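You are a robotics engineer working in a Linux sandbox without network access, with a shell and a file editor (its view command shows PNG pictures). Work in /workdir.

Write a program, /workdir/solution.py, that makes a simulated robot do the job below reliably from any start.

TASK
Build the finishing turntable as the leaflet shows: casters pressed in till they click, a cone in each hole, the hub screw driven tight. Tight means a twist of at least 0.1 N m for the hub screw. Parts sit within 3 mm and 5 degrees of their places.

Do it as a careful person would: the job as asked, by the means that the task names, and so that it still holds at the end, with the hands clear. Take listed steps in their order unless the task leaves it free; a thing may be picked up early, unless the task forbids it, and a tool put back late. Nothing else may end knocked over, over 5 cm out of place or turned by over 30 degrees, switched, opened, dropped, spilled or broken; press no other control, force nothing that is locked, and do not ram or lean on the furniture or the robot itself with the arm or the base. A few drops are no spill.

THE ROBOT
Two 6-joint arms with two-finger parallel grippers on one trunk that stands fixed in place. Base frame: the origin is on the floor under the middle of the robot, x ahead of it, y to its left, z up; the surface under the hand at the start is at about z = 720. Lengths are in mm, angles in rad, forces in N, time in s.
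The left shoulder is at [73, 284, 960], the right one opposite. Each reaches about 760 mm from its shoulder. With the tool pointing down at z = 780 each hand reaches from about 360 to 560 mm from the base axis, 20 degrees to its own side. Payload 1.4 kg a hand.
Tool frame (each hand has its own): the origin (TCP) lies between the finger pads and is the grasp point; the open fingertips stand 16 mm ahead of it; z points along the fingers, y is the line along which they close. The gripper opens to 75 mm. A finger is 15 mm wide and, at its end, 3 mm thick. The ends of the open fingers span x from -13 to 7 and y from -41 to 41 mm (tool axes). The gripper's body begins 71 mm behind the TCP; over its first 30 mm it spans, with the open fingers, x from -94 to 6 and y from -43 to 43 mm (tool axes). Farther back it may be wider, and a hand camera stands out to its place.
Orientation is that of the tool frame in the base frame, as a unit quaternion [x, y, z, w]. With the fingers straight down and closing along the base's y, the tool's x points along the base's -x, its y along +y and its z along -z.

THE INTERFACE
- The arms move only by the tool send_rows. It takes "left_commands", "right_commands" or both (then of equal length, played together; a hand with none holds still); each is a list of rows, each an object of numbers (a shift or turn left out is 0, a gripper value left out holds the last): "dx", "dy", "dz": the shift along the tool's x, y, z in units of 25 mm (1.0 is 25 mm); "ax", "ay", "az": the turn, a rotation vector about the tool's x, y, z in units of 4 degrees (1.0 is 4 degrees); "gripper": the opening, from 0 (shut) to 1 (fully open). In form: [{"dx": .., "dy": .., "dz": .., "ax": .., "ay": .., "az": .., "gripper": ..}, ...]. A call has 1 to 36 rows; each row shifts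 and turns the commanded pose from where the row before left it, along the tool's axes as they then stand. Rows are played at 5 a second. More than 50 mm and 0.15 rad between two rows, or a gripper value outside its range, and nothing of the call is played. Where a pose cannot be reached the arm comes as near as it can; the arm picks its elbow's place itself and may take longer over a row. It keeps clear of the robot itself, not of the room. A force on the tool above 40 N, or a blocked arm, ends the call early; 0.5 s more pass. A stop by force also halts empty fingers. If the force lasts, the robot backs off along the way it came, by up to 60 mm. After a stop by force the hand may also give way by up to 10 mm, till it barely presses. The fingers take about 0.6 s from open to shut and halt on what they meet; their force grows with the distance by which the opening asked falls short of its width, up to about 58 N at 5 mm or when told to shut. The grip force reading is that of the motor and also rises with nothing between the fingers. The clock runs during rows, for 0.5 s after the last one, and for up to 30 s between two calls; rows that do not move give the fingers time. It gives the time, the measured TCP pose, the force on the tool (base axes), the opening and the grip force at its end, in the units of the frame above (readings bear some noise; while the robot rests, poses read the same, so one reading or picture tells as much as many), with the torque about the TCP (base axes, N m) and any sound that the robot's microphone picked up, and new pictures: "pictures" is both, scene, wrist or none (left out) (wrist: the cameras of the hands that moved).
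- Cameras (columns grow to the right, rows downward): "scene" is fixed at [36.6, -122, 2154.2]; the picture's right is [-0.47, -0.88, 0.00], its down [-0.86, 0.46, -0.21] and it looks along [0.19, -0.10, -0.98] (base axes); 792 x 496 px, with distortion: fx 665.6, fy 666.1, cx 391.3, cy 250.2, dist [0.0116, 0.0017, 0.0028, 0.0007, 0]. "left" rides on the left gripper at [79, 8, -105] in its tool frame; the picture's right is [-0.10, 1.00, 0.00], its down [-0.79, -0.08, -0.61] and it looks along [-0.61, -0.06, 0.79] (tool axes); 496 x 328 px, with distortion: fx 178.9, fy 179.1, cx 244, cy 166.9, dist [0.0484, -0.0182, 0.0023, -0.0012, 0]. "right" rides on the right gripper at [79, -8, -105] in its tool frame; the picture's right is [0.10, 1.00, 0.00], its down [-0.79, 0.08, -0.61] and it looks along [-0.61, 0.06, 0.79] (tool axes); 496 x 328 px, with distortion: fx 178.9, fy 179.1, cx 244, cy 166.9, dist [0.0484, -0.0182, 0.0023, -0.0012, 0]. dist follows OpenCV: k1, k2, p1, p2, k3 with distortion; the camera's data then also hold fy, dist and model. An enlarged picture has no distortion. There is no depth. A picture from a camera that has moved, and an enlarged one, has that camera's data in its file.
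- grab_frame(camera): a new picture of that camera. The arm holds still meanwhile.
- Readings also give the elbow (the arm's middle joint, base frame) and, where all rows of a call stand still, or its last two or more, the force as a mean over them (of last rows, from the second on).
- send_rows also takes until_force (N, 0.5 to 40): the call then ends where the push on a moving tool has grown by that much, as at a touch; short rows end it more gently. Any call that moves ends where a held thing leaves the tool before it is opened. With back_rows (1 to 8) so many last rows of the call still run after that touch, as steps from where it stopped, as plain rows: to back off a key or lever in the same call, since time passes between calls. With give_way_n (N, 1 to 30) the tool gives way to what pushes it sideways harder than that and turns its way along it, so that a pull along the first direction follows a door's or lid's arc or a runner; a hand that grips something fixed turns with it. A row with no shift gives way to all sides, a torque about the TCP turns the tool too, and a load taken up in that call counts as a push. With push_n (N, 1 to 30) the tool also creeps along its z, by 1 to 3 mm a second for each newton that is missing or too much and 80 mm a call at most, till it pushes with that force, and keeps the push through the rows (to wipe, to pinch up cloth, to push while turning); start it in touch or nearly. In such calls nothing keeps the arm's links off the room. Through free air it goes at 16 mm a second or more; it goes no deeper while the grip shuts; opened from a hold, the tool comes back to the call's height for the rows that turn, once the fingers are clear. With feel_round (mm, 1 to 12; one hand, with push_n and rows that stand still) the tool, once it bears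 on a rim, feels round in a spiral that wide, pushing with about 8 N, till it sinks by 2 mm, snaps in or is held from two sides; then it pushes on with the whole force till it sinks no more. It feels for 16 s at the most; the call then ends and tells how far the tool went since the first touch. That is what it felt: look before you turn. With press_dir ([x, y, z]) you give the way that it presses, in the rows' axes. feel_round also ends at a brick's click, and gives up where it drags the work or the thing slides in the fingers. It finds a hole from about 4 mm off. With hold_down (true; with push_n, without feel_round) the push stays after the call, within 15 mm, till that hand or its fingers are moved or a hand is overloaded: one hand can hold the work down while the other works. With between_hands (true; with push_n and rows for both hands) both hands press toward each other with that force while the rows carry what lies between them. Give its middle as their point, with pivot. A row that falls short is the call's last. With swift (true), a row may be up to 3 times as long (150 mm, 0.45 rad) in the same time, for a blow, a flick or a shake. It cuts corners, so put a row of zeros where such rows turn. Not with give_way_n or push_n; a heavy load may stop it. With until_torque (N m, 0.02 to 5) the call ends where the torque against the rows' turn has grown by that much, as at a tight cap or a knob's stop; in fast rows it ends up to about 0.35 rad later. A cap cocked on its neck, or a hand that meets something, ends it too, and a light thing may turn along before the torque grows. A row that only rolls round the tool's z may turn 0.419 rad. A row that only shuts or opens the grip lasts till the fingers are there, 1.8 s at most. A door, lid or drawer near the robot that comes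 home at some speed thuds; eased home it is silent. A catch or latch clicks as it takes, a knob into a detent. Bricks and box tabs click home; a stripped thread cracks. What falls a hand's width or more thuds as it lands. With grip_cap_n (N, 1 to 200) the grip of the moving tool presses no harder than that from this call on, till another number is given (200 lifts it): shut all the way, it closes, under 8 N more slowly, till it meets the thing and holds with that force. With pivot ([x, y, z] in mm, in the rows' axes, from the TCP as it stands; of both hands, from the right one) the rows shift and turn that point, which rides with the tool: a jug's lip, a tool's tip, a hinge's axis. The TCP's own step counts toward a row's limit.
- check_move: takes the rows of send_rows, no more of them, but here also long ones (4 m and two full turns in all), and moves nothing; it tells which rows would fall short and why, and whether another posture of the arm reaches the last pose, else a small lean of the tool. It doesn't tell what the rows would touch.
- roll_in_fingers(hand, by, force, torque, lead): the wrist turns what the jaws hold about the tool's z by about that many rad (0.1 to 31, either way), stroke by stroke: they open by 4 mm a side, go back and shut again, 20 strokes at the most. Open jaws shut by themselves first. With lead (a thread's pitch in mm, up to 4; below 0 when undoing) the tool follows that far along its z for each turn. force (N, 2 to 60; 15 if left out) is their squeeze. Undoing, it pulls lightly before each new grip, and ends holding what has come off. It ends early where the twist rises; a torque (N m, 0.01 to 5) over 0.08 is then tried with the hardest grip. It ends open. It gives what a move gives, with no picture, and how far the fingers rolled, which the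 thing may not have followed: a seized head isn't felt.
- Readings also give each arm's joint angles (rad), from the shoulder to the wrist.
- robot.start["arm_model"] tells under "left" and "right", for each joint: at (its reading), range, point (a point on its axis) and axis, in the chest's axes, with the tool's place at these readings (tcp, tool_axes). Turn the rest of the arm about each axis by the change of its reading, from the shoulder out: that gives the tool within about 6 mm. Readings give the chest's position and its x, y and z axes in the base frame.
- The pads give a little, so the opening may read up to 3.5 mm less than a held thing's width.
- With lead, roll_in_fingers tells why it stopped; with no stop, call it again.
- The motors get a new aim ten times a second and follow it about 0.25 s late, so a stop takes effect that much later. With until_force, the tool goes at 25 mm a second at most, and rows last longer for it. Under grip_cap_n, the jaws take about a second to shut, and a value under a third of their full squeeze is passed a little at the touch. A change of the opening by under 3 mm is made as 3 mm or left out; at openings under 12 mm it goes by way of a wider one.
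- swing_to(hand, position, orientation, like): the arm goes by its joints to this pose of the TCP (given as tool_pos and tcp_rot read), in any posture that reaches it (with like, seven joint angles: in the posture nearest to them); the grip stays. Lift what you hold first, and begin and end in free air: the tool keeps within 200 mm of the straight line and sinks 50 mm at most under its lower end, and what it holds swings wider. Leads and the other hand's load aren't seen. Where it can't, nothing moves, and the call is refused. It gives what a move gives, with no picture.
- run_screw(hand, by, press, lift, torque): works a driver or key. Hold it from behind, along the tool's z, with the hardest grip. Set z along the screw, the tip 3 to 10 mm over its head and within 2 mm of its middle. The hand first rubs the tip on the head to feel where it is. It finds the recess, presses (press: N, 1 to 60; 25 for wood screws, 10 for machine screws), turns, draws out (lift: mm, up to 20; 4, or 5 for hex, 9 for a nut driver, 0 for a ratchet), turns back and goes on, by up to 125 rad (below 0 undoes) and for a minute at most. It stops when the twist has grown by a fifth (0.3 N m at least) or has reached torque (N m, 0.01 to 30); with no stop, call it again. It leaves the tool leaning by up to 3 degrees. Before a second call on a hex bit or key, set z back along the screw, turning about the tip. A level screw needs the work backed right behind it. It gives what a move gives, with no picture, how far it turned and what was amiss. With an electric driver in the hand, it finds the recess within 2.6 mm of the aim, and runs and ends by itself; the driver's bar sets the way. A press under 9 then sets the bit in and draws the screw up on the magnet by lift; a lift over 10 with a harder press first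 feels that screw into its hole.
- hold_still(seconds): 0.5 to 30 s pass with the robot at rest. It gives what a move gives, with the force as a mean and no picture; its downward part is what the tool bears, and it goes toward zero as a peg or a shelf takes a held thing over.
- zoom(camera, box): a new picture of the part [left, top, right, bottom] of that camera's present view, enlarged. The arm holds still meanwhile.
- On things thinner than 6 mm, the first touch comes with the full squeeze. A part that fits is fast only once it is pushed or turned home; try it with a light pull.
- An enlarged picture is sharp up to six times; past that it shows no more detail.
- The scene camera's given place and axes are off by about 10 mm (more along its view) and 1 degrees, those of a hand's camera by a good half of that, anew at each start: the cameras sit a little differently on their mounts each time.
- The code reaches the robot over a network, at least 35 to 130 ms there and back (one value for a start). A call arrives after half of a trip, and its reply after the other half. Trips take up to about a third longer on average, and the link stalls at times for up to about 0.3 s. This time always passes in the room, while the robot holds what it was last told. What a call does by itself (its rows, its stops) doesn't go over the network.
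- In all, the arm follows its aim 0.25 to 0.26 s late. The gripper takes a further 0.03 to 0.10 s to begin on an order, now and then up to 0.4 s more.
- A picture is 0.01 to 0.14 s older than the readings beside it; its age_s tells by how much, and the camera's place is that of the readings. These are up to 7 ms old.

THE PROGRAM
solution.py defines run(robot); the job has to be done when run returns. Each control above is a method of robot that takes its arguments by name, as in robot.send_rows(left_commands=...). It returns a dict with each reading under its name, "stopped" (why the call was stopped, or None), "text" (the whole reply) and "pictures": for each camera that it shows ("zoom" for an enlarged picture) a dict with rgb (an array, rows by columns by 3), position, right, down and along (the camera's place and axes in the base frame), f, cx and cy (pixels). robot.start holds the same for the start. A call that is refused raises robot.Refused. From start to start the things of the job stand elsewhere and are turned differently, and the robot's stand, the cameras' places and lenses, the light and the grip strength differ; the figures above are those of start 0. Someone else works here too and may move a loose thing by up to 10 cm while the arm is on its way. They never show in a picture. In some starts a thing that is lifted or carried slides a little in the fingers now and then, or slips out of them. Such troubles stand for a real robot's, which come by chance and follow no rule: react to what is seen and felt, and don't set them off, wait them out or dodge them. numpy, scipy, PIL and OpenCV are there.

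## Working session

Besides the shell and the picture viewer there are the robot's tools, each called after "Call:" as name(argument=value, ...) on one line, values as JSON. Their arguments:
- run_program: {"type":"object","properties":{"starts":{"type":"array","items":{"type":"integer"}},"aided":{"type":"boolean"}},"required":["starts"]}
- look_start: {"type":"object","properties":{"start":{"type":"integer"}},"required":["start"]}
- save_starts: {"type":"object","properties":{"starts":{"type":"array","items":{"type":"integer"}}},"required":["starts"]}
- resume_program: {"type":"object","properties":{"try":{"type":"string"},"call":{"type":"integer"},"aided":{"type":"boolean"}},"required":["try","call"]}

Start 0 reads:
time_s: 0.0
left_tool_pos: [273.0, -11.9, 943.3]
left_tcp_rot: [0.009, 1.0, -0.002, 0.009]
left_contact_force: [-0.3, 0.5, -0.3]
left_ft_torque: [0.0, -0.04, 0.01]
left_grip_width: 75.0
left_grasp_force: 0.1
left_joint angles: [0.887, 0.511, 0.0, 1.321, 1.293, 1.581, 0.869]
left_elbow: [153.9, 184.0, 1189.9]
right_tool_pos: [248.2, -302.5, 972.1]
right_tcp_rot: [-0.01, 1.0, 0.006, 0.0]
right_contact_force: [0.9, 0.6, 0.1]
right_ft_torque: [0.0, 0.02, 0.01]
right_grip_width: 75.0
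right_grasp_force: 0.0
right_joint angles: [-0.016, -0.15, 0.0, 1.997, 1.297, 1.559, -0.037]
right_elbow: [39.9, -299.9, 1220.9]
chest position: [0.1, 0.0, 960.0]
chest axes: [[1.0, 0.0, 0.0], [0.0, 1.0, 0.0], [0.0, 0.0, 1.0]]
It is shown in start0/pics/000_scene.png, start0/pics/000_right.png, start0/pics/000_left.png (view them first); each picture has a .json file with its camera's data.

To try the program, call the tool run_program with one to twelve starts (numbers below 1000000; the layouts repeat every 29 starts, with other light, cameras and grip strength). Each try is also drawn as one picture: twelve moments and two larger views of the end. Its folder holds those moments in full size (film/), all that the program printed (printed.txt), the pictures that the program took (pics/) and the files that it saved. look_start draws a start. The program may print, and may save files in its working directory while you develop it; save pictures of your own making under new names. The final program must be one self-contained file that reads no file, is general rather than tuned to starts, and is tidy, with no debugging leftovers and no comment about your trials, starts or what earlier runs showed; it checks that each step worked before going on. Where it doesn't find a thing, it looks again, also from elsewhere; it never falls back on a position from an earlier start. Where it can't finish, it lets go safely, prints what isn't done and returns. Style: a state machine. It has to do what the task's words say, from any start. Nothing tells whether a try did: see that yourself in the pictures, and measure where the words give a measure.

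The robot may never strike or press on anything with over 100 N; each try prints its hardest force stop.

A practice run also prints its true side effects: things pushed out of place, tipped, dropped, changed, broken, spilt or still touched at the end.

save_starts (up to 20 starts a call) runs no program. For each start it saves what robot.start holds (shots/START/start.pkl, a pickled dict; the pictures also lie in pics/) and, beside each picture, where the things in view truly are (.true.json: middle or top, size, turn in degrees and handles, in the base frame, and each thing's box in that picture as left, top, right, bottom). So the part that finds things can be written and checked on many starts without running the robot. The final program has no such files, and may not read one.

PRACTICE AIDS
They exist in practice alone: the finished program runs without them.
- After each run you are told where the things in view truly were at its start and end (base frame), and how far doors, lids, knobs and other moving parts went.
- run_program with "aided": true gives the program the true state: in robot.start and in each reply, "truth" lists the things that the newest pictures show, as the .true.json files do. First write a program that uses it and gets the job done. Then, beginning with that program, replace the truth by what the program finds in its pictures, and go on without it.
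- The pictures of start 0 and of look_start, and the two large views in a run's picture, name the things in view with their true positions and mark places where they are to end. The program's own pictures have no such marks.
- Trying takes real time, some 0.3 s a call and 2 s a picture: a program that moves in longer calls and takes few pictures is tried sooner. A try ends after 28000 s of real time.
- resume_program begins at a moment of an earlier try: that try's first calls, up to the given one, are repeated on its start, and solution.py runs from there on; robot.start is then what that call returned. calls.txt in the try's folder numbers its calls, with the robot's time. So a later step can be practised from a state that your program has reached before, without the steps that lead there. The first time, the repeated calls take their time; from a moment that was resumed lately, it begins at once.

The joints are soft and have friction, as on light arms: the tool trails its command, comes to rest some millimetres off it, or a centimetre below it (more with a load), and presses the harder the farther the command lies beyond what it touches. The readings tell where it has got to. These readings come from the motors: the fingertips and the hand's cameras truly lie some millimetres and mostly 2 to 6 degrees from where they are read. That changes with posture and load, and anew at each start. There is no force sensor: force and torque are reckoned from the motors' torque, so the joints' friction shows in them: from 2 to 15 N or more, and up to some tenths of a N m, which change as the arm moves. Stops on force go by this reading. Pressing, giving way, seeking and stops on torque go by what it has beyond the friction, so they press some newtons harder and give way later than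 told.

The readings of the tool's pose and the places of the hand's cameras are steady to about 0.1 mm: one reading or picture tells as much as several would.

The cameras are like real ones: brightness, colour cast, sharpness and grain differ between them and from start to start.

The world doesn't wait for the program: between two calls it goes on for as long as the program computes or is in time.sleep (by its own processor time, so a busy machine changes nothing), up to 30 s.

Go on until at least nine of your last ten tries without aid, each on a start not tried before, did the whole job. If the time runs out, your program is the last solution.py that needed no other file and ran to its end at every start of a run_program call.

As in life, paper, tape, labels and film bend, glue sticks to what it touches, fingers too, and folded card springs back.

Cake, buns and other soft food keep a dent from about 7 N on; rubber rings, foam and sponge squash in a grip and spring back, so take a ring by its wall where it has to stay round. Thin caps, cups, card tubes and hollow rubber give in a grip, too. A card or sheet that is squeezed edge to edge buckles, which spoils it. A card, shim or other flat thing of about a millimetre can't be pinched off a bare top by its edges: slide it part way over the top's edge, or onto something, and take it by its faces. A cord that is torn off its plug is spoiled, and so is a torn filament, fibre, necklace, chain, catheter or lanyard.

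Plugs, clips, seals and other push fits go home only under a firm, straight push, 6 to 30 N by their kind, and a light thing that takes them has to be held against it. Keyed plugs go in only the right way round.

```bash
cd /workdir; ls -laR . | head -50; cat start0/pics/*.json; nproc; free -g; python3 -c "import cv2, scipy, numpy, sys; print(cv2.__version__, scipy.__version__, numpy.__version__, sys.version)"
```

```text
.:
total 16
drwxr-xr-x  4 agent agent 4096 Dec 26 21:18 .
drwxr-xr-x 22 root  root  4096 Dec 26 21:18 ..
drwxr-xr-x  2 agent agent 4096 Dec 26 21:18 pics
drwxr-xr-x  3 agent agent 4096 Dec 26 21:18 start0

./pics:
total 8
drwxr-xr-x 2 agent agent 4096 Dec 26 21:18 .
drwxr-xr-x 4 agent agent 4096 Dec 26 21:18 ..

./start0:
total 12
drwxr-xr-x 3 agent agent 4096 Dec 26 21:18 .
drwxr-xr-x 4 agent agent 4096 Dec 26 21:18 ..
drwxr-xr-x 2 agent agent 4096 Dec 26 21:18 pics

./start0/pics:
total 1096
drwxr-xr-x 2 agent agent   4096 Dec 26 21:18 .
drwxr-xr-x 3 agent agent   4096 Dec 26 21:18 ..
-rw-r--r-- 1 agent agent    275 Jan  1  1970 000_left.json
-rw-r--r-- 1 agent agent 238260 Jan  1  1970 000_left.png
-rw-r--r-- 1 agent agent    276 Jan  1  1970 000_right.json
-rw-r--r-- 1 agent agent 273389 Jan  1  1970 000_right.png
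-rw-r--r-- 1 agent agent    273 Jan  1  1970 000_scene.json
-rw-r--r-- 1 agent agent 584358 Jan  1  1970 000_scene.png
{"position": [192.1, -3.1, 1046.9], "right": [0.1161, 0.9933, -0.0017], "down": [0.774, -0.0894, 0.6269], "along": [0.6225, -0.0741, -0.7791], "f": 178.9, "cx": 244.0, "cy": 166.9, "fy": 179.1, "dist": [0.0484, -0.0182, 0.0023, -0.0012, 0], "model": "radial", "age_s": 0.045}{"position": [169.0, -314.0, 1075.6], "right": [-0.1166, 0.9931, 0.0112], "down": [0.7852, 0.0853, 0.6134], "along": [0.6082, 0.0804, -0.7897], "f": 178.9, "cx": 244.0, "cy": 166.9, "fy": 179.1, "dist": [0.0484, -0.0182, 0.0023, -0.0012, 0], "model": "radial", "age_s": 0.039}{"position": [36.6, -122.0, 2154.2], "right": [-0.4687, -0.8833, 0.0], "down": [-0.8634, 0.4581, -0.2112], "along": [0.1866, -0.099, -0.9774], "f": 665.6, "cx": 391.3, "cy": 250.2, "fy": 666.1, "dist": [0.0116, 0.0017, 0.0028, 0.0007, 0], "model": "radial", "age_s": 0.052}2
               total        used        free      shared  buff/cache   available
Mem:               3           0           3           0           0           3
Swap:              0           0           0
4.12.0 1.16.1 2.3.5 3.13.15 (main, Aug  5 2026, 12:25:43) [GCC 15.3.0]
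```

View /workdir/start0/pics/000_scene.png

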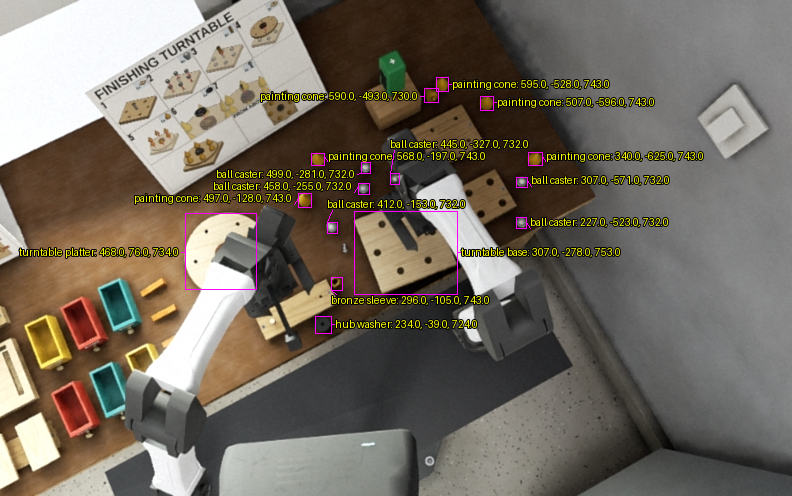

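View /workdir/start0/pics/000_right.png

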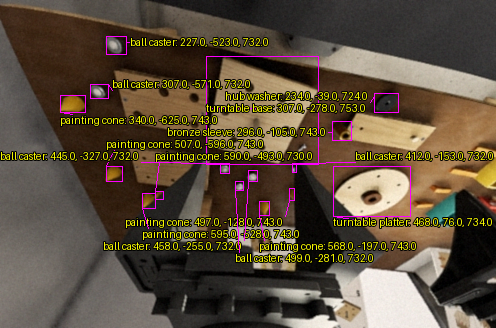

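View /workdir/start0/pics/000_left.png

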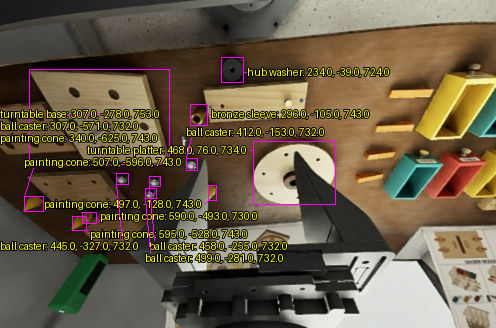

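Call:
save_starts(starts=[0,1,2,3,4,5,6,7,8,9,10,11,12,13,14,15,16,17,18,19])

```text
shots/0: start.pkl, pics/000_scene.true.json, pics/000_right.true.json, pics/000_left.true.json
shots/1: start.pkl, pics/000_scene.true.json, pics/000_right.true.json, pics/000_left.true.json
shots/2: start.pkl, pics/000_scene.true.json, pics/000_right.true.json, pics/000_left.true.json
shots/3: start.pkl, pics/000_scene.true.json, pics/000_right.true.json, pics/000_left.true.json
shots/4: start.pkl, pics/000_scene.true.json, pics/000_right.true.json, pics/000_left.true.json
shots/5: start.pkl, pics/000_scene.true.json, pics/000_right.true.json, pics/000_left.true.json
shots/6: start.pkl, pics/000_scene.true.json, pics/000_right.true.json, pics/000_left.true.json
shots/7: start.pkl, pics/000_scene.true.json, pics/000_right.true.json, pics/000_left.true.json
shots/8: start.pkl, pics/000_scene.true.json, pics/000_right.true.json, pics/000_left.true.json
shots/9: start.pkl, pics/000_scene.true.json, pics/000_right.true.json, pics/000_left.true.json
shots/10: start.pkl, pics/000_scene.true.json, pics/000_right.true.json, pics/000_left.true.json
shots/11: start.pkl, pics/000_scene.true.json, pics/000_right.true.json, pics/000_left.true.json
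shots/12: start.pkl, pics/000_scene.true.json, pics/000_right.true.json, pics/000_left.true.json
shots/13: start.pkl, pics/000_scene.true.json, pics/000_right.true.json, pics/000_left.true.json
shots/14: start.pkl, pics/000_scene.true.json, pics/000_right.true.json, pics/000_left.true.json
shots/15: start.pkl, pics/000_scene.true.json, pics/000_right.true.json, pics/000_left.true.json
shots/16: start.pkl, pics/000_scene.true.json, pics/000_right.true.json, pics/000_left.true.json
shots/17: start.pkl, pics/000_scene.true.json, pics/000_right.true.json, pics/000_left.true.json
shots/18: start.pkl, pics/000_scene.true.json, pics/000_right.true.json, pics/000_left.true.json
shots/19: start.pkl, pics/000_scene.true.json, pics/000_right.true.json, pics/000_left.true.json
```

Call:
look_start(start=1)

```text
time_s: 0.0
left_tool_pos: [272.1, 28.3, 970.4]
left_tcp_rot: [0.008, 1.0, -0.002, 0.006]
left_contact_force: [0.8, -0.3, 0.2]
left_ft_torque: [0.01, 0.0, 0.04]
left_grip_width: 75.0
left_grasp_force: 0.0
left_joint angles: [0.819, 0.384, 0.0, 1.4, 1.346, 1.578, 0.805]
left_elbow: [141.1, 213.0, 1205.2]
right_tool_pos: [310.6, -312.7, 977.9]
right_tcp_rot: [-0.011, 1.0, 0.002, 0.002]
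right_contact_force: [-0.7, -0.3, 0.2]
right_ft_torque: [0.01, 0.01, 0.02]
right_grip_width: 75.0
right_grasp_force: 0.0
right_joint angles: [-0.042, 0.084, 0.0, 1.747, 1.309, 1.566, -0.066]
right_elbow: [102.1, -302.1, 1223.0]
chest position: [-0.0, -0.1, 959.9]
chest axes: [[1.0, 0.0, 0.0], [0.0, 1.0, 0.0], [0.0, 0.0, 1.0]]
pictures: runs/002_start1/pics/000_scene.png, runs/002_start1/pics/000_right.png, runs/002_start1/pics/000_left.png
```

```bash
cd /workdir; ls -R shots/0 runs; cat shots/0/pics/000_scene.true.json; python3 -c "
import pickle
d=pickle.load(open('shots/0/start.pkl','rb'))
for k,v in d.items():
    if k=='pictures':
        for c,p in v.items():
            print(c,{kk:(vv.shape if kk=='rgb' else vv) for kk,vv in p.items()})
    else: print(k,repr(v))
"
```

```text
runs:
002_start1

runs/002_start1:
pics

runs/002_start1/pics:
000_left.json
000_left.png
000_right.json
000_right.png
000_scene.json
000_scene.png

shots/0:
pics
start.pkl

shots/0/pics:
000_left.json
000_left.png
000_left.true.json
000_right.json
000_right.png
000_right.true.json
000_scene.json
000_scene.png
000_scene.true.json
{"time_s": 0.0, "things": [{"name": "turntable base", "centre": [307.0, -278.0, 753.0], "size": [172.0, 172.0, 67.0], "yaw": -97.0, "tilt": 0, "foot_top_z": [720.0, 787.0], "box": [354, 211, 457, 294]}, {"name": "bronze sleeve", "centre": [296.0, -105.0, 743.0], "size": [20.0, 20.0, 46.0], "yaw": -159.0, "tilt": 0, "foot_top_z": [720.0, 766.0], "box": [331, 277, 342, 290]}, {"name": "turntable platter", "centre": [468.0, 76.0, 734.0], "size": [184.0, 184.0, 28.0], "yaw": 76.0, "tilt": 0, "foot_top_z": [720.0, 748.0], "box": [185, 213, 256, 289]}, {"name": "hub washer", "centre": [234.0, -39.0, 724.0], "size": [34.0, 34.0, 9.0], "yaw": 177.0, "tilt": 0, "foot_top_z":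 [720.0, 729.0], "box": [315, 316, 331, 333]}, {"name": "painting cone", "centre": [497.0, -128.0, 743.0], "size": [28.0, 28.0, 46.0], "yaw": -64.0, "tilt": 0, "foot_top_z": [720.0, 766.0], "box": [298, 193, 311, 207]}, {"name": "painting cone", "centre": [590.0, -493.0, 730.0], "size": [28.0, 28.0, 46.0], "yaw": 121.0, "tilt": 115, "foot_top_z": [703.0, 758.0], "box": [424, 88, 438, 102]}, {"name": "painting cone", "centre": [595.0, -528.0, 743.0], "size": [28.0, 28.0, 46.0], "yaw": 140.0, "tilt": 0, "foot_top_z": [720.0, 766.0], "box": [436, 77, 448, 91]}, {"name": "painting cone", "centre": [568.0, -197.0, 743.0], "size": [28.0, 28.0, 46.0], "yaw": 105.0, "tilt": 0, "foot_top_z": [720.0, 766.0], "box": [311, 153, 324, 165]}, {"name": "painting cone", "centre": [507.0, -596.0, 743.0], "size": [28.0, 28.0, 46.0], "yaw": 40.0, "tilt": 0, "foot_top_z": [720.0, 766.0], "box": [480, 96, 493, 110]}, {"name": "painting cone", "centre": [340.0, -625.0, 743.0], "size": [28.0, 28.0, 46.0], "yaw": 41.0, "tilt": 0, "foot_top_z": [720.0, 766.0], "box": [528, 152, 542, 165]}, {"name": "ball caster", "centre": [307.0, -571.0, 732.0], "size": [22.0, 22.0, 24.0], "yaw": -16.0, "tilt": 0, "foot_top_z": [720.0, 744.0], "box": [516, 177, 527, 187]}, {"name": "ball caster", "centre": [412.0, -153.0, 732.0], "size": [22.0, 22.0, 24.0], "yaw": 96.0, "tilt": 0, "foot_top_z": [720.0, 744.0], "box": [327, 222, 337, 233]}, {"name": "ball caster", "centre": [458.0, -255.0, 732.0], "size": [22.0, 22.0, 24.0], "yaw": 107.0, "tilt": 0, "foot_top_z": [720.0, 744.0], "box": [358, 183, 369, 194]}, {"name": "ball caster", "centre": [445.0, -327.0, 732.0], "size": [22.0, 22.0, 24.0], "yaw": 103.0, "tilt": 0, "foot_top_z": [720.0, 744.0], "box": [390, 173, 399, 184]}, {"name": "ball caster", "centre": [499.0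, -281.0, 732.0], "size": [22.0, 22.0, 24.0], "yaw": 5.0, "tilt": 0, "foot_top_z": [720.0, 744.0], "box": [361, 162, 370, 173]}, {"name": "ball caster", "centre": [227.0, -523.0, 732.0], "size": [22.0, 22.0, 24.0], "yaw": -143.0, "tilt": 0, "foot_top_z": [720.0, 744.0], "box": [516, 217, 526, 228]}]}stopped None
text 'time_s: 0.0\nleft_tool_pos: [273.0, -11.9, 943.3]\nleft_tcp_rot: [0.009, 1.0, -0.002, 0.009]\nleft_contact_force: [-0.3, 0.5, -0.3]\nleft_ft_torque: [0.0, -0.04, 0.01]\nleft_grip_width: 75.0\nleft_grasp_force: 0.1\nleft_joint angles: [0.887, 0.511, 0.0, 1.321, 1.293, 1.581, 0.869]\nleft_elbow: [153.9, 184.0, 1189.9]\nright_tool_pos: [248.2, -302.5, 972.1]\nright_tcp_rot: [-0.01, 1.0, 0.006, 0.0]\nright_contact_force: [0.9, 0.6, 0.1]\nright_ft_torque: [0.0, 0.02, 0.01]\nright_grip_width: 75.0\nright_grasp_force: 0.0\nright_joint angles: [-0.016, -0.15, 0.0, 1.997, 1.297, 1.559, -0.037]\nright_elbow: [39.9, -299.9, 1220.9]\nchest position: [0.1, 0.0, 960.0]\nchest axes: [[1.0, 0.0, 0.0], [0.0, 1.0, 0.0], [0.0, 0.0, 1.0]]'
time_s 0.0
left_tool_pos [273.0, -11.9, 943.3]
left_tcp_rot [0.009, 1.0, -0.002, 0.009]
left_contact_force [-0.3, 0.5, -0.3]
left_ft_torque [0.0, -0.04, 0.01]
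left_grip_width 75.0
left_grasp_force 0.1
left_joint angles [0.887, 0.511, 0.0, 1.321, 1.293, 1.581, 0.869]
left_elbow [153.9, 184.0, 1189.9]
right_tool_pos [248.2, -302.5, 972.1]
right_tcp_rot [-0.01, 1.0, 0.006, 0.0]
right_contact_force [0.9, 0.6, 0.1]
right_ft_torque [0.0, 0.02, 0.01]
right_grip_width 75.0
right_grasp_force 0.0
right_joint angles [-0.016, -0.15, 0.0, 1.997, 1.297, 1.559, -0.037]
right_elbow [39.9, -299.9, 1220.9]
chest position [0.1, 0.0, 960.0]
chest axes [[1.0, 0.0, 0.0], [0.0, 1.0, 0.0], [0.0, 0.0, 1.0]]
scene {'position': array([  36.6, -122. , 2154.2]), 'right': array([-0.4687, -0.8833,  0.    ]), 'down': array([-0.8634,  0.4581, -0.2112]), 'along': array([ 0.1866, -0.099 , -0.9774]), 'f': 665.6, 'cx': 391.3, 'cy': 250.2, 'fy': 666.1, 'dist': array([0.0116, 0.0017, 0.0028, 0.0007, 0.    ]), 'model': 'radial', 'age_s': 0.052, 'rgb': (496, 792, 3)}
right {'position': array([ 169. , -314. , 1075.6]), 'right': array([-0.1166,  0.9931,  0.0112]), 'down': array([0.7852, 0.0853, 0.6134]), 'along': array([ 0.6082,  0.0804, -0.7897]), 'f': 178.9, 'cx': 244.0, 'cy': 166.9, 'fy': 179.1, 'dist': array([ 0.0484, -0.0182,  0.0023, -0.0012,  0.    ]), 'model': 'radial', 'age_s': 0.039, 'rgb': (328, 496, 3)}
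left {'position': array([ 192.1,   -3.1, 1046.9]), 'right': array([ 0.1161,  0.9933, -0.0017]), 'down': array([ 0.774 , -0.0894,  0.6269]), 'along': array([ 0.6225, -0.0741, -0.7791]), 'f': 178.9, 'cx': 244.0, 'cy': 166.9, 'fy': 179.1, 'dist': array([ 0.0484, -0.0182,  0.0023, -0.0012,  0.    ]), 'model': 'radial', 'age_s': 0.045, 'rgb': (328, 496, 3)}
arm_model {'left': {'at': [0.88715, 0.51225, 0.0, 1.32191, 1.29364, 1.58197, 0.86935], 'range': [[-2.58309, 3.01942], [-1.53589, 2.05949], [0.0, 0.0], [0.03491, 3.05433], [-1.53589, 1.53589], [0.03491, 3.10669], [-2.05949, 2.05949]], 'point': [[60.0, 300.0, -40.9], [72.6, 284.5, 0.0], [72.6, 284.5, 0.0], [154.3, 184.2, 230.1], [313.6, -11.3, 224.3], [339.2, -42.7, 150.8], [314.9, -12.2, 115.0]], 'axis': [[0.0, 0.0, -1.0], [0.7753, 0.6316, 0.0], [0.0, 0.0, 0.0], [0.7753, 0.6316, 0.0], [0.7753, 0.6316, 0.0], [0.6316, -0.7752, 0.0138], [-0.0174, 0.0037, 0.9998]], 'slides': [False, False, False, False, False, False, False], 'tcp': [273.2, -11.9, -16.7], 'tool_axes': [[-0.9997, 0.0177, -0.0174], [0.0177, 0.9998, -0.0033], [0.0174, -0.0037, -0.9998]]}, 'right': {'at': [-0.01606, -0.15027, 0.0, 1.99613, 1.29695, 1.55875, -0.03613], 'range': [[-2.58309, 3.01942], [-1.53589, 2.05949], [0.0, 0.0], [0.03491, 3.05433], [-1.53589, 1.53589], [0.03491, 3.10669], [-2.05949, 2.05949]], 'point': [[60.0, -300.0, -40.9], [80.0, -300.3, 0.0], [80.0, -300.3, 0.0], [40.5, -299.7, 261.0], [292.5, -303.7, 252.2], [332.0, -304.4, 178.2], [292.4, -303.3, 142.9]], 'axis': [[0.0, 0.0, 1.0], [0.0161, 0.9999, 0.0], [0.0, 0.0, 0.0], [0.0161, 0.9999, 0.0], [0.0161, 0.9999, 0.0], [-0.9999, 0.0161, 0.0011], [-0.0009, 0.012, -0.9999]], 'slides': [False, False, False, False, False, False, False], 'tcp': [248.3, -302.6, 12.0], 'tool_axes': [[-0.9998, -0.0201,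 0.0007], [-0.02, 0.9997, 0.012], [-0.0009, 0.012, -0.9999]]}}
```

View /workdir/runs/002_start1/pics/000_scene.png

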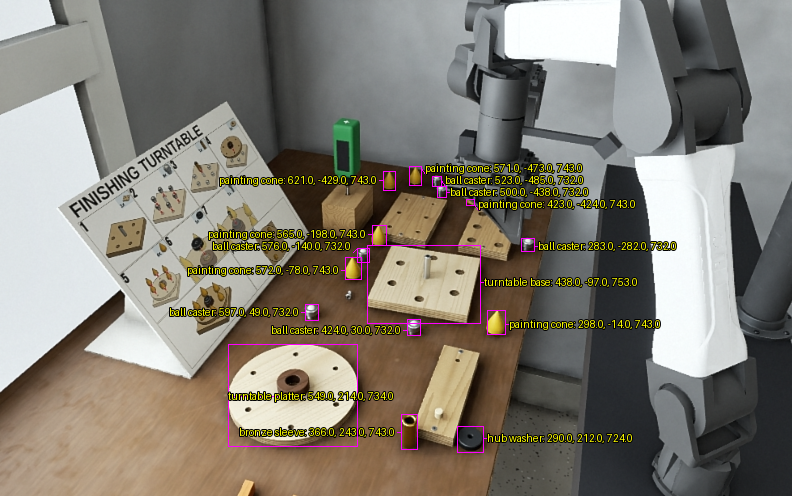

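```bash
cd /workdir; mkdir -p view; python3 -c "
import pickle, numpy as np, cv2
ims=[]
for s in range(20):
    d=pickle.load(open(f'shots/{s}/start.pkl','rb'))
    p=d['pictures']['scene']
    print(s,p['rgb'].shape,p['position'],p['along'],p['f'],p['dist'], d['pictures']['left']['rgb'].shape, d['pictures']['left']['f'], d['left_tool_pos'], d['right_tool_pos'], d['chest position'])
    im=cv2.resize(p['rgb'][:,:,::-1],(792,496)).copy()
    cv2.putText(im,str(s),(10,40),0,1.2,(0,0,255),3)
    ims.append(im)
for k in range(0,20,4):
    cv2.imwrite(f'view/m{k}.png',np.vstack([np.hstack(ims[k:k+2]),np.hstack(ims[k+2:k+4])]))
"
```

```text
0 (496, 792, 3) [  36.6 -122.  2154.2] [ 0.1866 -0.099  -0.9774] 665.6 [0.0116 0.0017 0.0028 0.0007 0.    ] (328, 496, 3) 178.9 [273.0, -11.9, 943.3] [248.2, -302.5, 972.1] [0.1, 0.0, 960.0]
1 (496, 792, 3) [ 233.2  757.  1391.8] [ 0.267  -0.7871 -0.5561] 606.5 [0.0116 0.0017 0.0028 0.0007 0.    ] (328, 496, 3) 178.9 [272.1, 28.3, 970.4] [310.6, -312.7, 977.9] [-0.0, -0.1, 959.9]
2 (496, 792, 3) [ 148.6   71.7 1849.6] [ 0.1918 -0.027  -0.9811] 554.6 [0.0116 0.0017 0.0028 0.0007 0.    ] (328, 496, 3) 178.9 [326.3, 68.2, 940.7] [341.2, -196.7, 939.4] [0.1, -0.0, 959.9]
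3 (496, 792, 3) [  60.   896.6 1203.4] [ 0.3331 -0.85   -0.408 ] 649.5 [0.0116 0.0017 0.0028 0.0007 0.    ] (328, 496, 3) 178.9 [308.3, 130.8, 988.4] [305.6, -131.5, 1003.2] [0.0, 0.0, 960.0]
4 (496, 792, 3) [ 186.2  103.3 1824.1] [ 0.285  -0.1765 -0.9421] 622.8 [0.0116 0.0017 0.0028 0.0007 0.    ] (328, 496, 3) 178.9 [402.5, 370.0, 935.0] [332.4, -388.5, 940.8] [-0.2, -0.0, 959.9]
5 (496, 792, 3) [ 109.9  777.6 1455.3] [ 0.3018 -0.6722 -0.6761] 645.4 [0.0116 0.0017 0.0028 0.0007 0.    ] (328, 496, 3) 178.9 [311.1, 114.6, 940.7] [252.6, -99.2, 1006.4] [0.1, -0.1, 960.1]
6 (496, 792, 3) [ 192.2    9.5 1767.4] [ 0.2743 -0.1512 -0.9497] 591.8 [0.0116 0.0017 0.0028 0.0007 0.    ] (328, 496, 3) 178.9 [271.7, -14.7, 943.1] [269.2, -355.5, 1006.6] [-0.1, 0.0, 960.0]
7 (496, 792, 3) [ 100.5  256.7 2086.3] [ 0.2771 -0.2213 -0.935 ] 665.6 [0.0116 0.0017 0.0028 0.0007 0.    ] (328, 496, 3) 178.9 [271.0, 43.5, 942.0] [393.4, -313.1, 940.7] [0.1, -0.2, 960.0]
8 (496, 792, 3) [ 195.2 -201.4 1760.2] [ 0.2523  0.2254 -0.941 ] 570.6 [0.0116 0.0017 0.0028 0.0007 0.    ] (328, 496, 3) 178.9 [356.9, 171.6, 941.3] [301.5, -137.3, 970.8] [0.1, -0.0, 959.9]
9 (496, 792, 3) [3.097e+02 9.000e-01 1.822e+03] [ 0.1321 -0.0228 -0.991 ] 562.3 [0.0116 0.0017 0.0028 0.0007 0.    ] (328, 496, 3) 178.9 [401.8, 379.1, 934.1] [306.8, -372.9, 977.3] [0.1, -0.1, 959.9]
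10 (496, 792, 3) [ -31.2 -218.9 2108.5] [ 0.3539  0.0863 -0.9313] 665.6 [0.0116 0.0017 0.0028 0.0007 0.    ] (328, 496, 3) 178.9 [325.5, 64.9, 943.4] [340.6, -199.2, 977.4] [-0.0, 0.1, 960.0]
11 (496, 792, 3) [ 170.1 1130.  1599.5] [ 0.159  -0.7739 -0.613 ] 665.6 [0.0116 0.0017 0.0028 0.0007 0.    ] (328, 496, 3) 178.9 [277.2, 189.7, 1010.5] [262.2, -72.9, 993.4] [-0.2, -0.2, 960.1]
12 (496, 792, 3) [ 161.6 -166.1 1782.9] [ 0.2755  0.0919 -0.9569] 645.4 [0.0116 0.0017 0.0028 0.0007 0.    ] (328, 496, 3) 178.9 [272.7, 25.2, 941.8] [284.8, -275.6, 979.1] [-0.1, 0.0, 960.0]
13 (496, 792, 3) [ -10.7    1.8 1786.7] [ 0.4206  0.0591 -0.9053] 665.6 [0.0116 0.0017 0.0028 0.0007 0.    ] (328, 496, 3) 178.9 [316.3, 98.2, 942.7] [368.0, -138.2, 940.5] [0.0, 0.1, 960.0]
14 (496, 792, 3) [  93.1  -41.9 1782. ] [ 0.3031  0.0645 -0.9508] 600.4 [0.0116 0.0017 0.0028 0.0007 0.    ] (328, 496, 3) 178.9 [324.1, 79.3, 942.4] [338.8, -205.6, 939.3] [-0.0, -0.1, 959.9]
15 (496, 792, 3) [ 194.1   57.8 1782.8] [ 0.1715 -0.0095 -0.9851] 540.5 [0.0116 0.0017 0.0028 0.0007 0.    ] (328, 496, 3) 178.9 [366.9, 148.9, 941.4] [343.1, -191.7, 961.7] [-0.1, -0.1, 960.0]
16 (496, 792, 3) [ -51.4  896.9 1193.8] [ 0.4689 -0.8103 -0.3516] 649.8 [0.0116 0.0017 0.0028 0.0007 0.    ] (328, 496, 3) 178.9 [258.9, 79.8, 1013.8] [327.5, -220.2, 969.3] [-0.0, 0.1, 960.1]
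17 (496, 792, 3) [ -19.5 -574.5 2122.7] [ 0.2272  0.1894 -0.9552] 590.6 [0.0116 0.0017 0.0028 0.0007 0.    ] (328, 496, 3) 178.9 [267.9, -46.3, 943.5] [262.7, -359.2, 981.7] [-0.1, 0.1, 960.0]
18 (496, 792, 3) [ 145.6  916.8 1674.4] [ 0.2008 -0.7557 -0.6233] 665.6 [0.0116 0.0017 0.0028 0.0007 0.    ] (328, 496, 3) 178.9 [272.9, 13.9, 941.8] [291.9, -265.1, 1022.7] [-0.1, -0.1, 960.1]
19 (496, 792, 3) [ 193.1   -4.2 1796.5] [ 0.2536 -0.1437 -0.9566] 665.6 [0.0116 0.0017 0.0028 0.0007 0.    ] (328, 496, 3) 178.9 [272.8, -4.4, 942.7] [304.3, -250.5, 970.3] [0.0, -0.0, 960.1]
```

Call:
save_starts(starts=[20,21,22,23,24,25,26,27,28])

```text
shots/20: start.pkl, pics/000_scene.true.json, pics/000_right.true.json, pics/000_left.true.json
shots/21: start.pkl, pics/000_scene.true.json, pics/000_right.true.json, pics/000_left.true.json
shots/22: start.pkl, pics/000_scene.true.json, pics/000_right.true.json, pics/000_left.true.json
shots/23: start.pkl, pics/000_scene.true.json, pics/000_right.true.json, pics/000_left.true.json
shots/24: start.pkl, pics/000_scene.true.json, pics/000_right.true.json, pics/000_left.true.json
shots/25: start.pkl, pics/000_scene.true.json, pics/000_right.true.json, pics/000_left.true.json
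shots/26: start.pkl, pics/000_scene.true.json, pics/000_right.true.json, pics/000_left.true.json
shots/27: start.pkl, pics/000_scene.true.json, pics/000_right.true.json, pics/000_left.true.json
shots/28: start.pkl, pics/000_scene.true.json, pics/000_right.true.json, pics/000_left.true.json
```

View /workdir/view/m0.png

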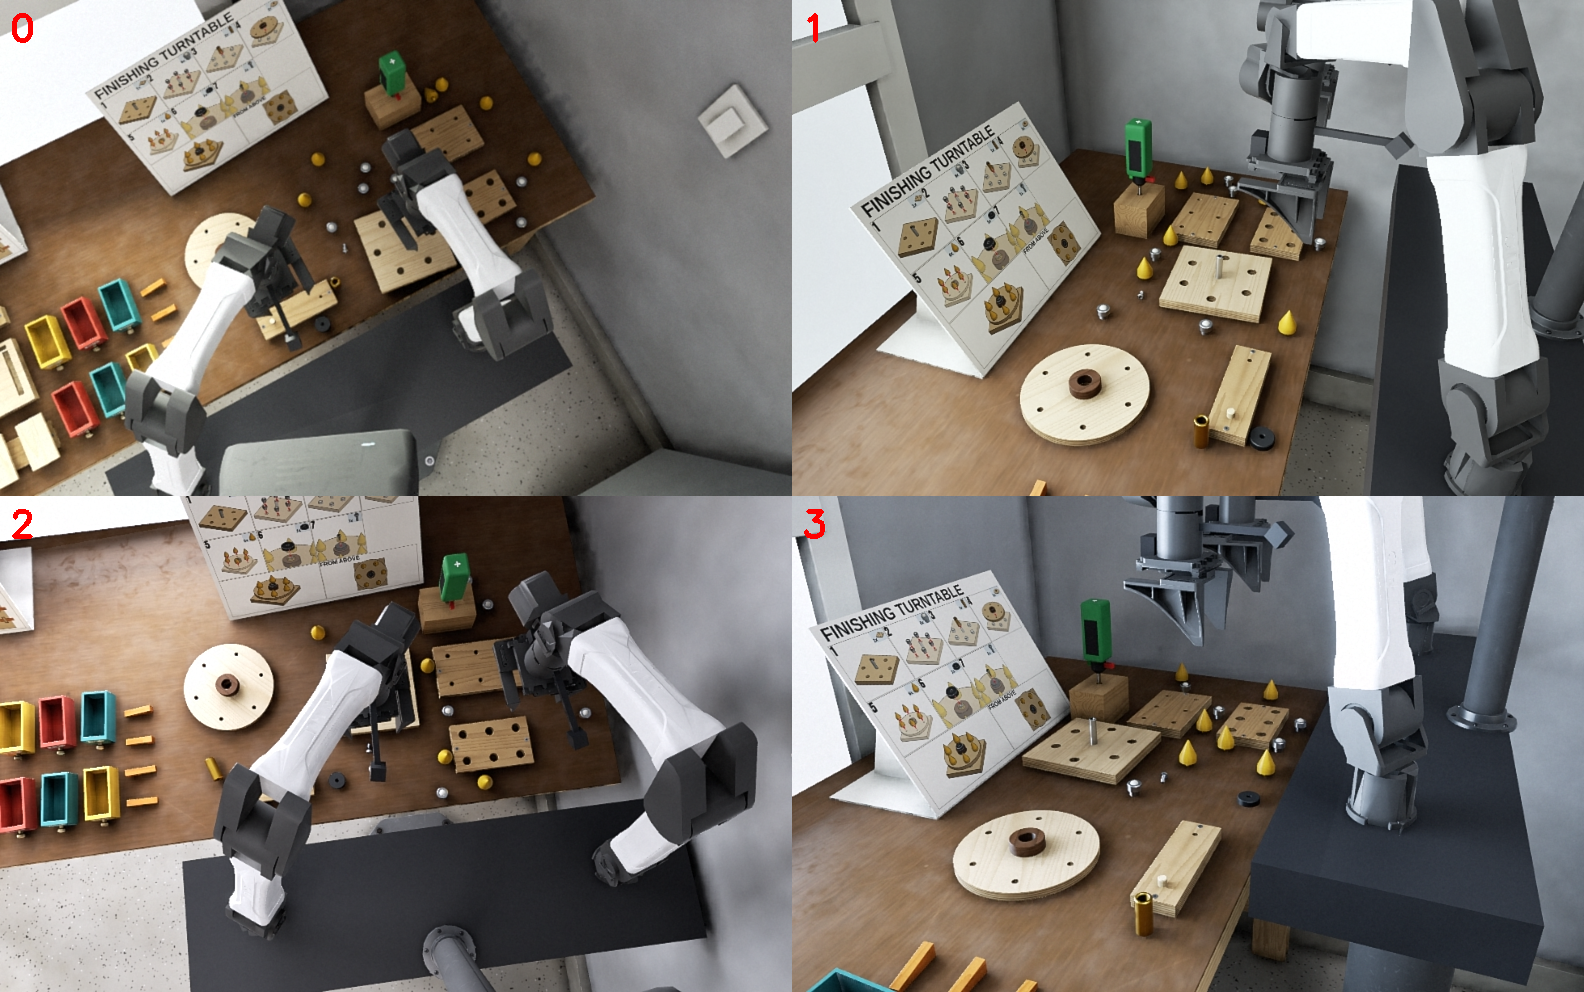

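View /workdir/view/m4.png

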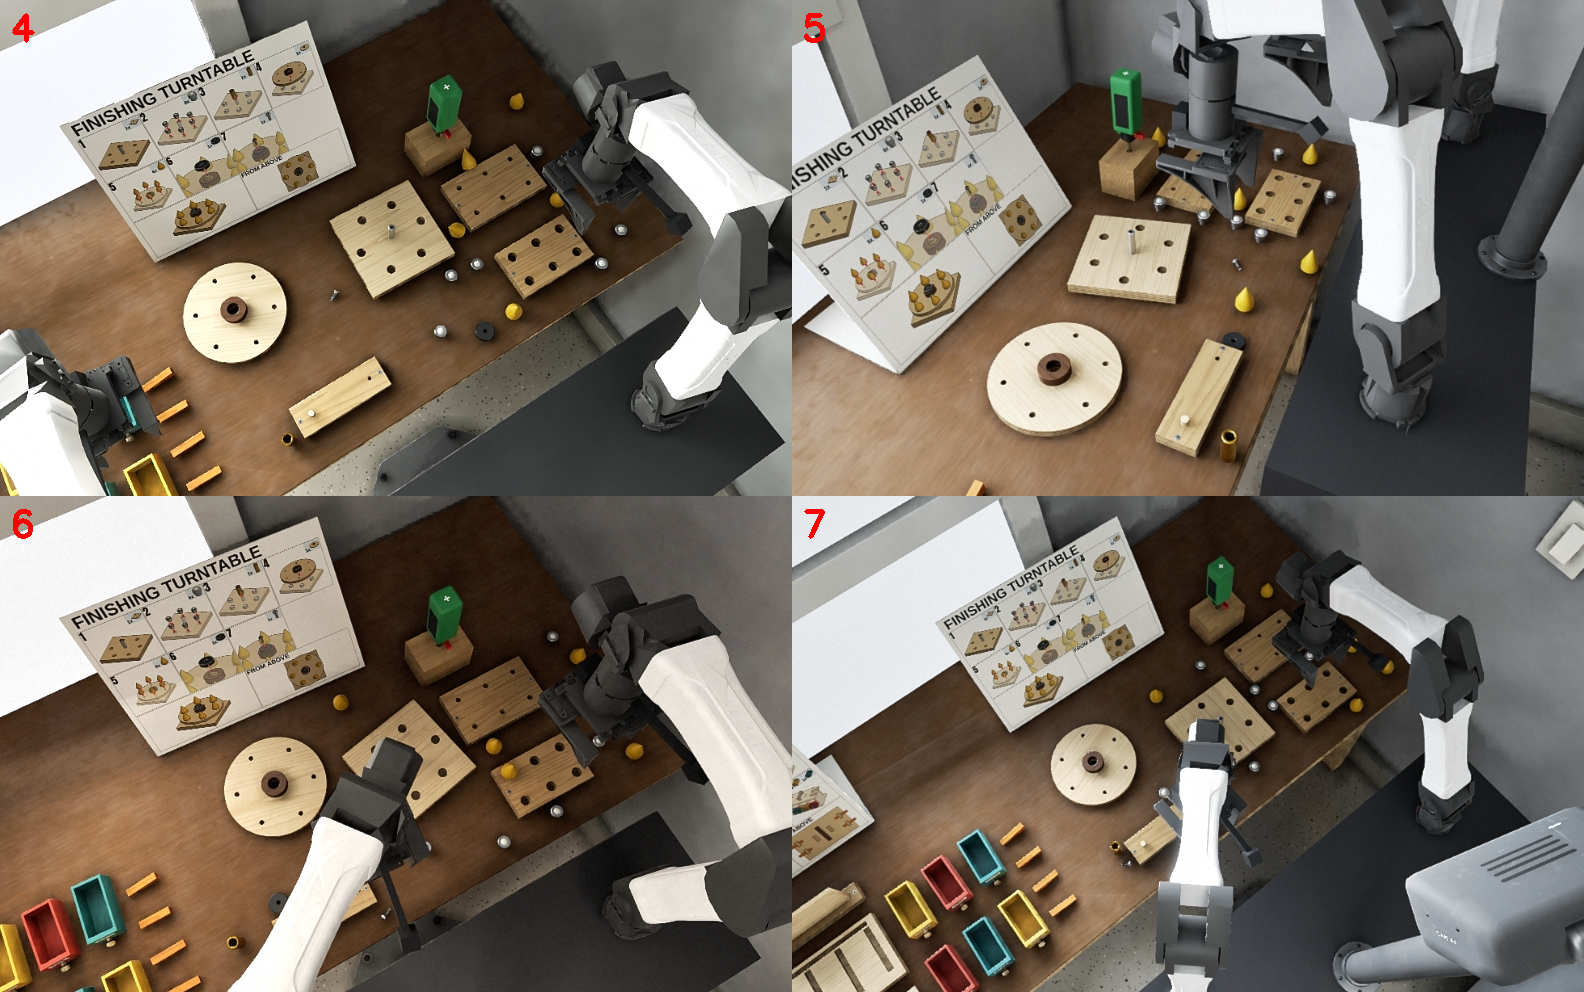

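```bash
cd /workdir; python3 -c "
import json
for s in range(29):
    th={}
    for c in ['scene','left','right']:
        for t in json.load(open(f'shots/{s}/pics/000_{c}.true.json'))['things']:
            th[(t['name'],tuple(t['centre']))]=t
    print(s, end=': ')
    from collections import Counter
    print(dict(Counter(k[0].split()[-1] for k in th)))
    print('   ', ' '.join(f\"{k[0].split()[-1][:4]}({int(k[1][0])},{int(k[1][1])}{',T%d'%t['tilt'] if t['tilt'] else ''}{',y%d'%t['yaw'] if 'base' in k[0] else ''})\" for k,t in sorted(th.items())), set(t['foot_top_z'][0] for t in th.values() if not t['tilt']))
"
```

```text
0: {'base': 1, 'sleeve': 1, 'platter': 1, 'washer': 1, 'cone': 6, 'caster': 6}
    cast(227,-523) cast(307,-571) cast(412,-153) cast(445,-327) cast(458,-255) cast(499,-281) slee(296,-105) wash(234,-39) cone(340,-625) cone(497,-128) cone(507,-596) cone(568,-197) cone(590,-493,T115) cone(595,-528) base(307,-278,y-97) plat(468,76) {720.0}
1: {'base': 1, 'sleeve': 1, 'platter': 1, 'washer': 1, 'cone': 6, 'caster': 6}
    cast(283,-282) cast(424,30) cast(500,-438) cast(523,-485) cast(576,-140) cast(597,49) slee(366,243) wash(290,212) cone(298,-14) cone(423,-424) cone(565,-198) cone(571,-473) cone(572,-78) cone(621,-429) base(438,-97,y94) plat(549,214) {720.0}
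2: {'base': 1, 'sleeve': 1, 'platter': 1, 'washer': 1, 'cone': 6, 'caster': 6}
    cast(228,-42) cast(293,85) cast(350,-354) cast(392,-78) cast(608,-196) cast(668,-162) slee(337,405,T90) wash(282,163) cone(238,-130) cone(299,-59) cone(493,-52) cone(520,-292) cone(595,166) cone(603,4) base(455,69,y-91) plat(505,361) {720.0}
3: {'base': 1, 'sleeve': 1, 'platter': 1, 'washer': 1, 'cone': 6, 'caster': 6}
    cast(232,-179) cast(248,-81) cast(389,-183) cast(418,142) cast(495,-283) cast(608,-209) slee(284,411) wash(251,101) cone(248,12) cone(317,-305) cone(335,-54) cone(376,23) cone(394,-111) cone(526,-343) base(539,42,y88) plat(482,333) {720.0}
4: {'base': 1, 'sleeve': 1, 'platter': 1, 'washer': 1, 'cone': 6, 'caster': 6}
    cast(293,-434) cast(327,-506) cast(342,-112) cast(411,-238) cast(418,-185) cast(544,-471) slee(320,202) wash(302,-182) cone(304,-245) cone(440,-445) cone(450,-520) cone(489,-240,T36) cone(598,-342,T45) cone(658,-504) base(539,-131,y88) plat(566,181) {720.0}
5: {'base': 1, 'sleeve': 1, 'platter': 1, 'washer': 1, 'cone': 6, 'caster': 6}
    cast(238,-198) cast(319,-43) cast(368,-293) cast(370,-59) cast(427,-47) cast(515,-50) slee(223,361) wash(280,190) cone(222,-6) cone(290,117) cone(305,-305) cone(385,-111) cone(449,-262) cone(606,-235) base(495,94,y-74) plat(485,348) {720.0}
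6: {'base': 1, 'sleeve': 1, 'platter': 1, 'washer': 1, 'cone': 6, 'caster': 6}
    cast(241,-229) cast(242,-338) cast(298,-104) cast(314,-478) cast(374,9) cast(533,-522) slee(312,243) wash(338,158) cone(268,-525) cone(343,-303) cone(398,-307) cone(407,-515,T115) cone(476,-543) cone(610,-101) base(446,-155,y102) plat(525,75) {720.0, 730.0}
7: {'base': 1, 'sleeve': 1, 'platter': 1, 'washer': 1, 'cone': 6, 'caster': 6}
    cast(373,-138) cast(448,49) cast(455,-263) cast(496,-409) cast(509,-257) cast(634,-202) slee(414,199) wash(330,12) cone(341,-409) cone(365,-528) cone(454,-505) cone(510,-509) cone(637,-77) cone(689,-450) base(489,-138,y180) plat(596,126) {720.0}
8: {'base': 1, 'sleeve': 1, 'platter': 1, 'washer': 1, 'cone': 6, 'caster': 6}
    cast(253,-278) cast(299,-44) cast(330,-281) cast(337,32) cast(496,1) cast(526,-336) slee(324,415) wash(348,325) cone(317,168) cone(355,-24) cone(390,-227) cone(399,-151) cone(441,-301) cone(663,-256) base(496,137,y-1) plat(485,367) {720.0}
9: {'base': 1, 'sleeve': 1, 'platter': 1, 'washer': 1, 'cone': 6, 'caster': 6}
    cast(341,-278,T72) cast(367,-128) cast(437,-490) cast(482,-418) cast(482,-261) cast(494,-331) slee(412,231) wash(373,-76) cone(331,-332) cone(333,-223) cone(399,-208) cone(533,-212,T115) cone(597,-250) cone(604,-497,T115) base(541,-92,y-101) plat(556,165) {720.0}
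10: {'base': 1, 'sleeve': 1, 'platter': 1, 'washer': 1, 'cone': 6, 'caster': 6}
    cast(288,-163) cast(326,-96) cast(352,-177) cast(353,-15) cast(492,-191) cast(664,-96) slee(373,255,T90) wash(356,92) cone(374,-67) cone(428,-465) cone(434,-345) cone(512,-454) cone(613,55) cone(626,-43) base(497,-70,y-90) plat(528,221) {720.0, 738.0}
11: {'base': 1, 'sleeve': 1, 'platter': 1, 'washer': 1, 'cone': 6, 'caster': 6}
    cast(241,37) cast(247,-297) cast(343,-289) cast(363,181) cast(438,-33) cast(571,-247) slee(250,181) wash(254,380,T42) cone(307,84) cone(381,-5) cone(390,113) cone(396,-144) cone(406,-326) cone(492,-261) base(518,102,y-179) plat(438,353) {720.0}
12: {'base': 1, 'sleeve': 1, 'platter': 1, 'washer': 1, 'cone': 6, 'caster': 6}
    cast(223,-280) cast(266,-222) cast(359,36) cast(446,-485) cast(578,-390) cast(681,-378) slee(253,-100) wash(306,200) cone(281,-304) cone(300,-63) cone(381,-386,T115) cone(381,-328) cone(508,-529) cone(604,-192) base(444,-122,y-84) plat(508,124) {720.0, 730.0}
13: {'base': 1, 'sleeve': 1, 'platter': 1, 'washer': 1, 'cone': 6, 'caster': 6}
    cast(248,79) cast(250,-91) cast(291,-35) cast(373,-269) cast(515,-313) cast(588,47) slee(430,239) wash(328,138) cone(243,-191) cone(283,-279) cone(319,41) cone(354,-37) cone(441,-292) cone(490,-24,T115) base(461,88,y-97) plat(478,383) {720.0}
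14: {'base': 1, 'sleeve': 1, 'platter': 1, 'washer': 1, 'cone': 6, 'caster': 6}
    cast(242,-220,T72) cast(272,13) cast(296,-74) cast(317,-324) cast(402,-241) cast(682,-217) slee(513,211) wash(323,44) cone(367,-340) cone(382,-88) cone(387,-143) cone(462,187) cone(571,-261) cone(593,-23) base(447,30,y-90) plat(446,354) {720.0}
15: {'base': 1, 'sleeve': 1, 'platter': 1, 'washer': 1, 'cone': 6, 'caster': 6}
    cast(218,-155) cast(240,-34) cast(317,36) cast(409,-51) cast(551,-227) cast(596,46) slee(455,200) wash(297,100) cone(254,12) cone(314,-31) cone(319,-252) cone(370,-241,T115) cone(404,-140) cone(590,99) base(447,80,y-90) plat(463,396) {720.0}
16: {'base': 1, 'sleeve': 1, 'platter': 1, 'washer': 1, 'cone': 6, 'caster': 6}
    cast(283,3) cast(292,-342) cast(374,-53) cast(425,-43) cast(560,-323) cast(617,-242) slee(231,298) wash(320,140) cone(245,-133) cone(275,-279) cone(285,-209) cone(398,-102,T115) cone(468,-327) cone(557,-218) base(458,105,y-84) plat(497,365) {720.0, 730.0}
17: {'base': 1, 'sleeve': 1, 'platter': 1, 'washer': 1, 'cone': 6, 'caster': 6}
    cast(258,-381) cast(275,-669) cast(303,-239) cast(380,-435) cast(390,-606) cast(519,-452) slee(226,-106) wash(236,-18) cone(211,-555,T115) cone(305,-433) cone(346,-679) cone(427,-691) cone(612,-672) cone(637,-608) base(440,-305,y-88) plat(483,-27) {720.0}
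18: {'base': 1, 'sleeve': 1, 'platter': 1, 'washer': 1, 'cone': 6, 'caster': 6}
    cast(282,-219) cast(366,-93) cast(368,-434) cast(456,-465) cast(523,-425) cast(683,-348) slee(395,201,T90) wash(287,117) cone(291,-81) cone(310,-160) cone(328,7) cone(427,-189) cone(560,-194) cone(638,-164) base(507,-53,y-92) plat(535,187) {720.0}
19: {'base': 1, 'sleeve': 1, 'platter': 1, 'washer': 1, 'cone': 6, 'caster': 6}
    cast(372,-151) cast(382,-201) cast(408,-299) cast(441,-160) cast(445,-246) cast(626,-561) slee(359,-97) wash(358,159) cone(315,-546) cone(335,-261) cone(425,-475) cone(426,-567) cone(431,-378,T115) cone(692,-460) base(569,-163,y-90) plat(521,116) {720.0}
20: {'base': 1, 'sleeve': 1, 'platter': 1, 'washer': 1, 'cone': 6, 'caster': 6}
    cast(264,-28) cast(274,35) cast(384,8) cast(408,-127) cast(450,-418) cast(611,-268) slee(284,195) wash(333,86) cone(238,-188) cone(243,-99) cone(334,-48) cone(343,-329) cone(385,-277) cone(564,-340) base(532,23,y95) plat(501,267) {720.0, 738.0}
21: {'base': 1, 'sleeve': 1, 'platter': 1, 'washer': 1, 'cone': 6, 'caster': 6}
    cast(282,-326) cast(299,-147) cast(337,23) cast(426,-459) cast(490,-197) cast(611,-28) slee(390,234,T90) wash(327,276) cone(351,-71) cone(391,-436,T115) cone(513,-467) cone(584,-409) cone(644,-79) cone(657,-346) base(485,-77,y-87) plat(535,165) {720.0}
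22: {'base': 1, 'sleeve': 1, 'platter': 1, 'washer': 1, 'cone': 6, 'caster': 6}
    cast(257,-32) cast(278,79) cast(375,-175) cast(411,-47) cast(612,7) cast(675,-178) slee(408,219) wash(266,225) cone(275,28) cone(280,-300) cone(327,100) cone(392,-326) cone(545,-42) cone(605,-290) base(476,87,y-90) plat(452,391) {720.0, 738.0}
23: {'base': 1, 'sleeve': 1, 'platter': 1, 'washer': 1, 'cone': 6, 'caster': 6}
    cast(233,-347) cast(241,-20) cast(294,-78) cast(392,-433) cast(448,-504) cast(585,-56) slee(557,-11) wash(285,-181) cone(216,-315,T115) cone(240,-93) cone(312,-447) cone(551,-236) cone(584,-519) cone(607,-163) base(425,-114,y-88) plat(459,129) {720.0}
24: {'base': 1, 'sleeve': 1, 'platter': 1, 'washer': 1, 'cone': 6, 'caster': 6}
    cast(226,-281) cast(254,-124) cast(346,-403) cast(400,-392) cast(406,-182) cast(466,-432) slee(307,318) wash(236,55) cone(293,58) cone(294,-51) cone(336,-205) cone(400,-321) cone(449,-362) cone(602,-378) base(496,-34,y-159) plat(503,271) {720.0, 730.0}
25: {'base': 1, 'sleeve': 1, 'platter': 1, 'washer': 1, 'cone': 6, 'caster': 6}
    cast(232,-421) cast(298,-323) cast(417,-565) cast(464,-619) cast(564,-636) cast(599,-309) slee(289,-134) wash(230,24,T180) cone(248,-245) cone(347,-600) cone(384,-456) cone(418,-615) cone(503,-343,T63) cone(666,-548) base(425,-241,y179) plat(500,38) {720.0}
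26: {'base': 1, 'sleeve': 1, 'platter': 1, 'washer': 1, 'cone': 6, 'caster': 6}
    cast(279,-53) cast(332,129) cast(387,-78) cast(393,-172) cast(507,-299) cast(686,-172) slee(236,265) wash(294,259) cone(282,10) cone(288,75) cone(330,-21,T115) cone(352,-298) cone(506,-215) cone(638,-261) base(496,93,y94) plat(483,401) {720.0, 730.0, 738.0}
27: {'base': 1, 'sleeve': 1, 'platter': 1, 'washer': 1, 'cone': 6, 'caster': 6}
    cast(247,-49) cast(249,-212) cast(336,-397) cast(356,146) cast(403,-428) cast(622,-54) slee(279,218) wash(239,30) cone(298,-76) cone(336,15) cone(376,-128) cone(442,-127) cone(507,-315) cone(624,-292) base(474,10,y-89) plat(518,229) {720.0, 730.0, 738.0}
28: {'base': 1, 'sleeve': 1, 'platter': 1, 'washer': 1, 'cone': 6, 'caster': 6}
    cast(265,-68) cast(274,-448) cast(287,-176) cast(331,-167) cast(353,54) cast(585,-134) slee(340,270) wash(268,32) cone(246,-272) cone(328,-404) cone(333,-77) cone(380,-421) cone(463,-446) cone(625,-427) base(467,-68,y-91) plat(498,160) {720.0}
```

```bash
cd /workdir; cat > solution.py <<'E'
def run(robot):
    for b in ([60,10,360,270],[70,95,220,190],[190,40,340,150],[100,150,250,250],[170,110,340,220],[380,60,500,185],[270,340,410,450],[320,170,470,305],[175,255,295,370],[310,275,360,315],[420,240,530,345]):
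        r=robot.zoom(camera='scene',box=b)
        p=r['pictures']['zoom']
        print({k:(v.shape if k=='rgb' else v) for k,v in p.items()})
        print(r['text'])
E
```

```text
(no output)
```

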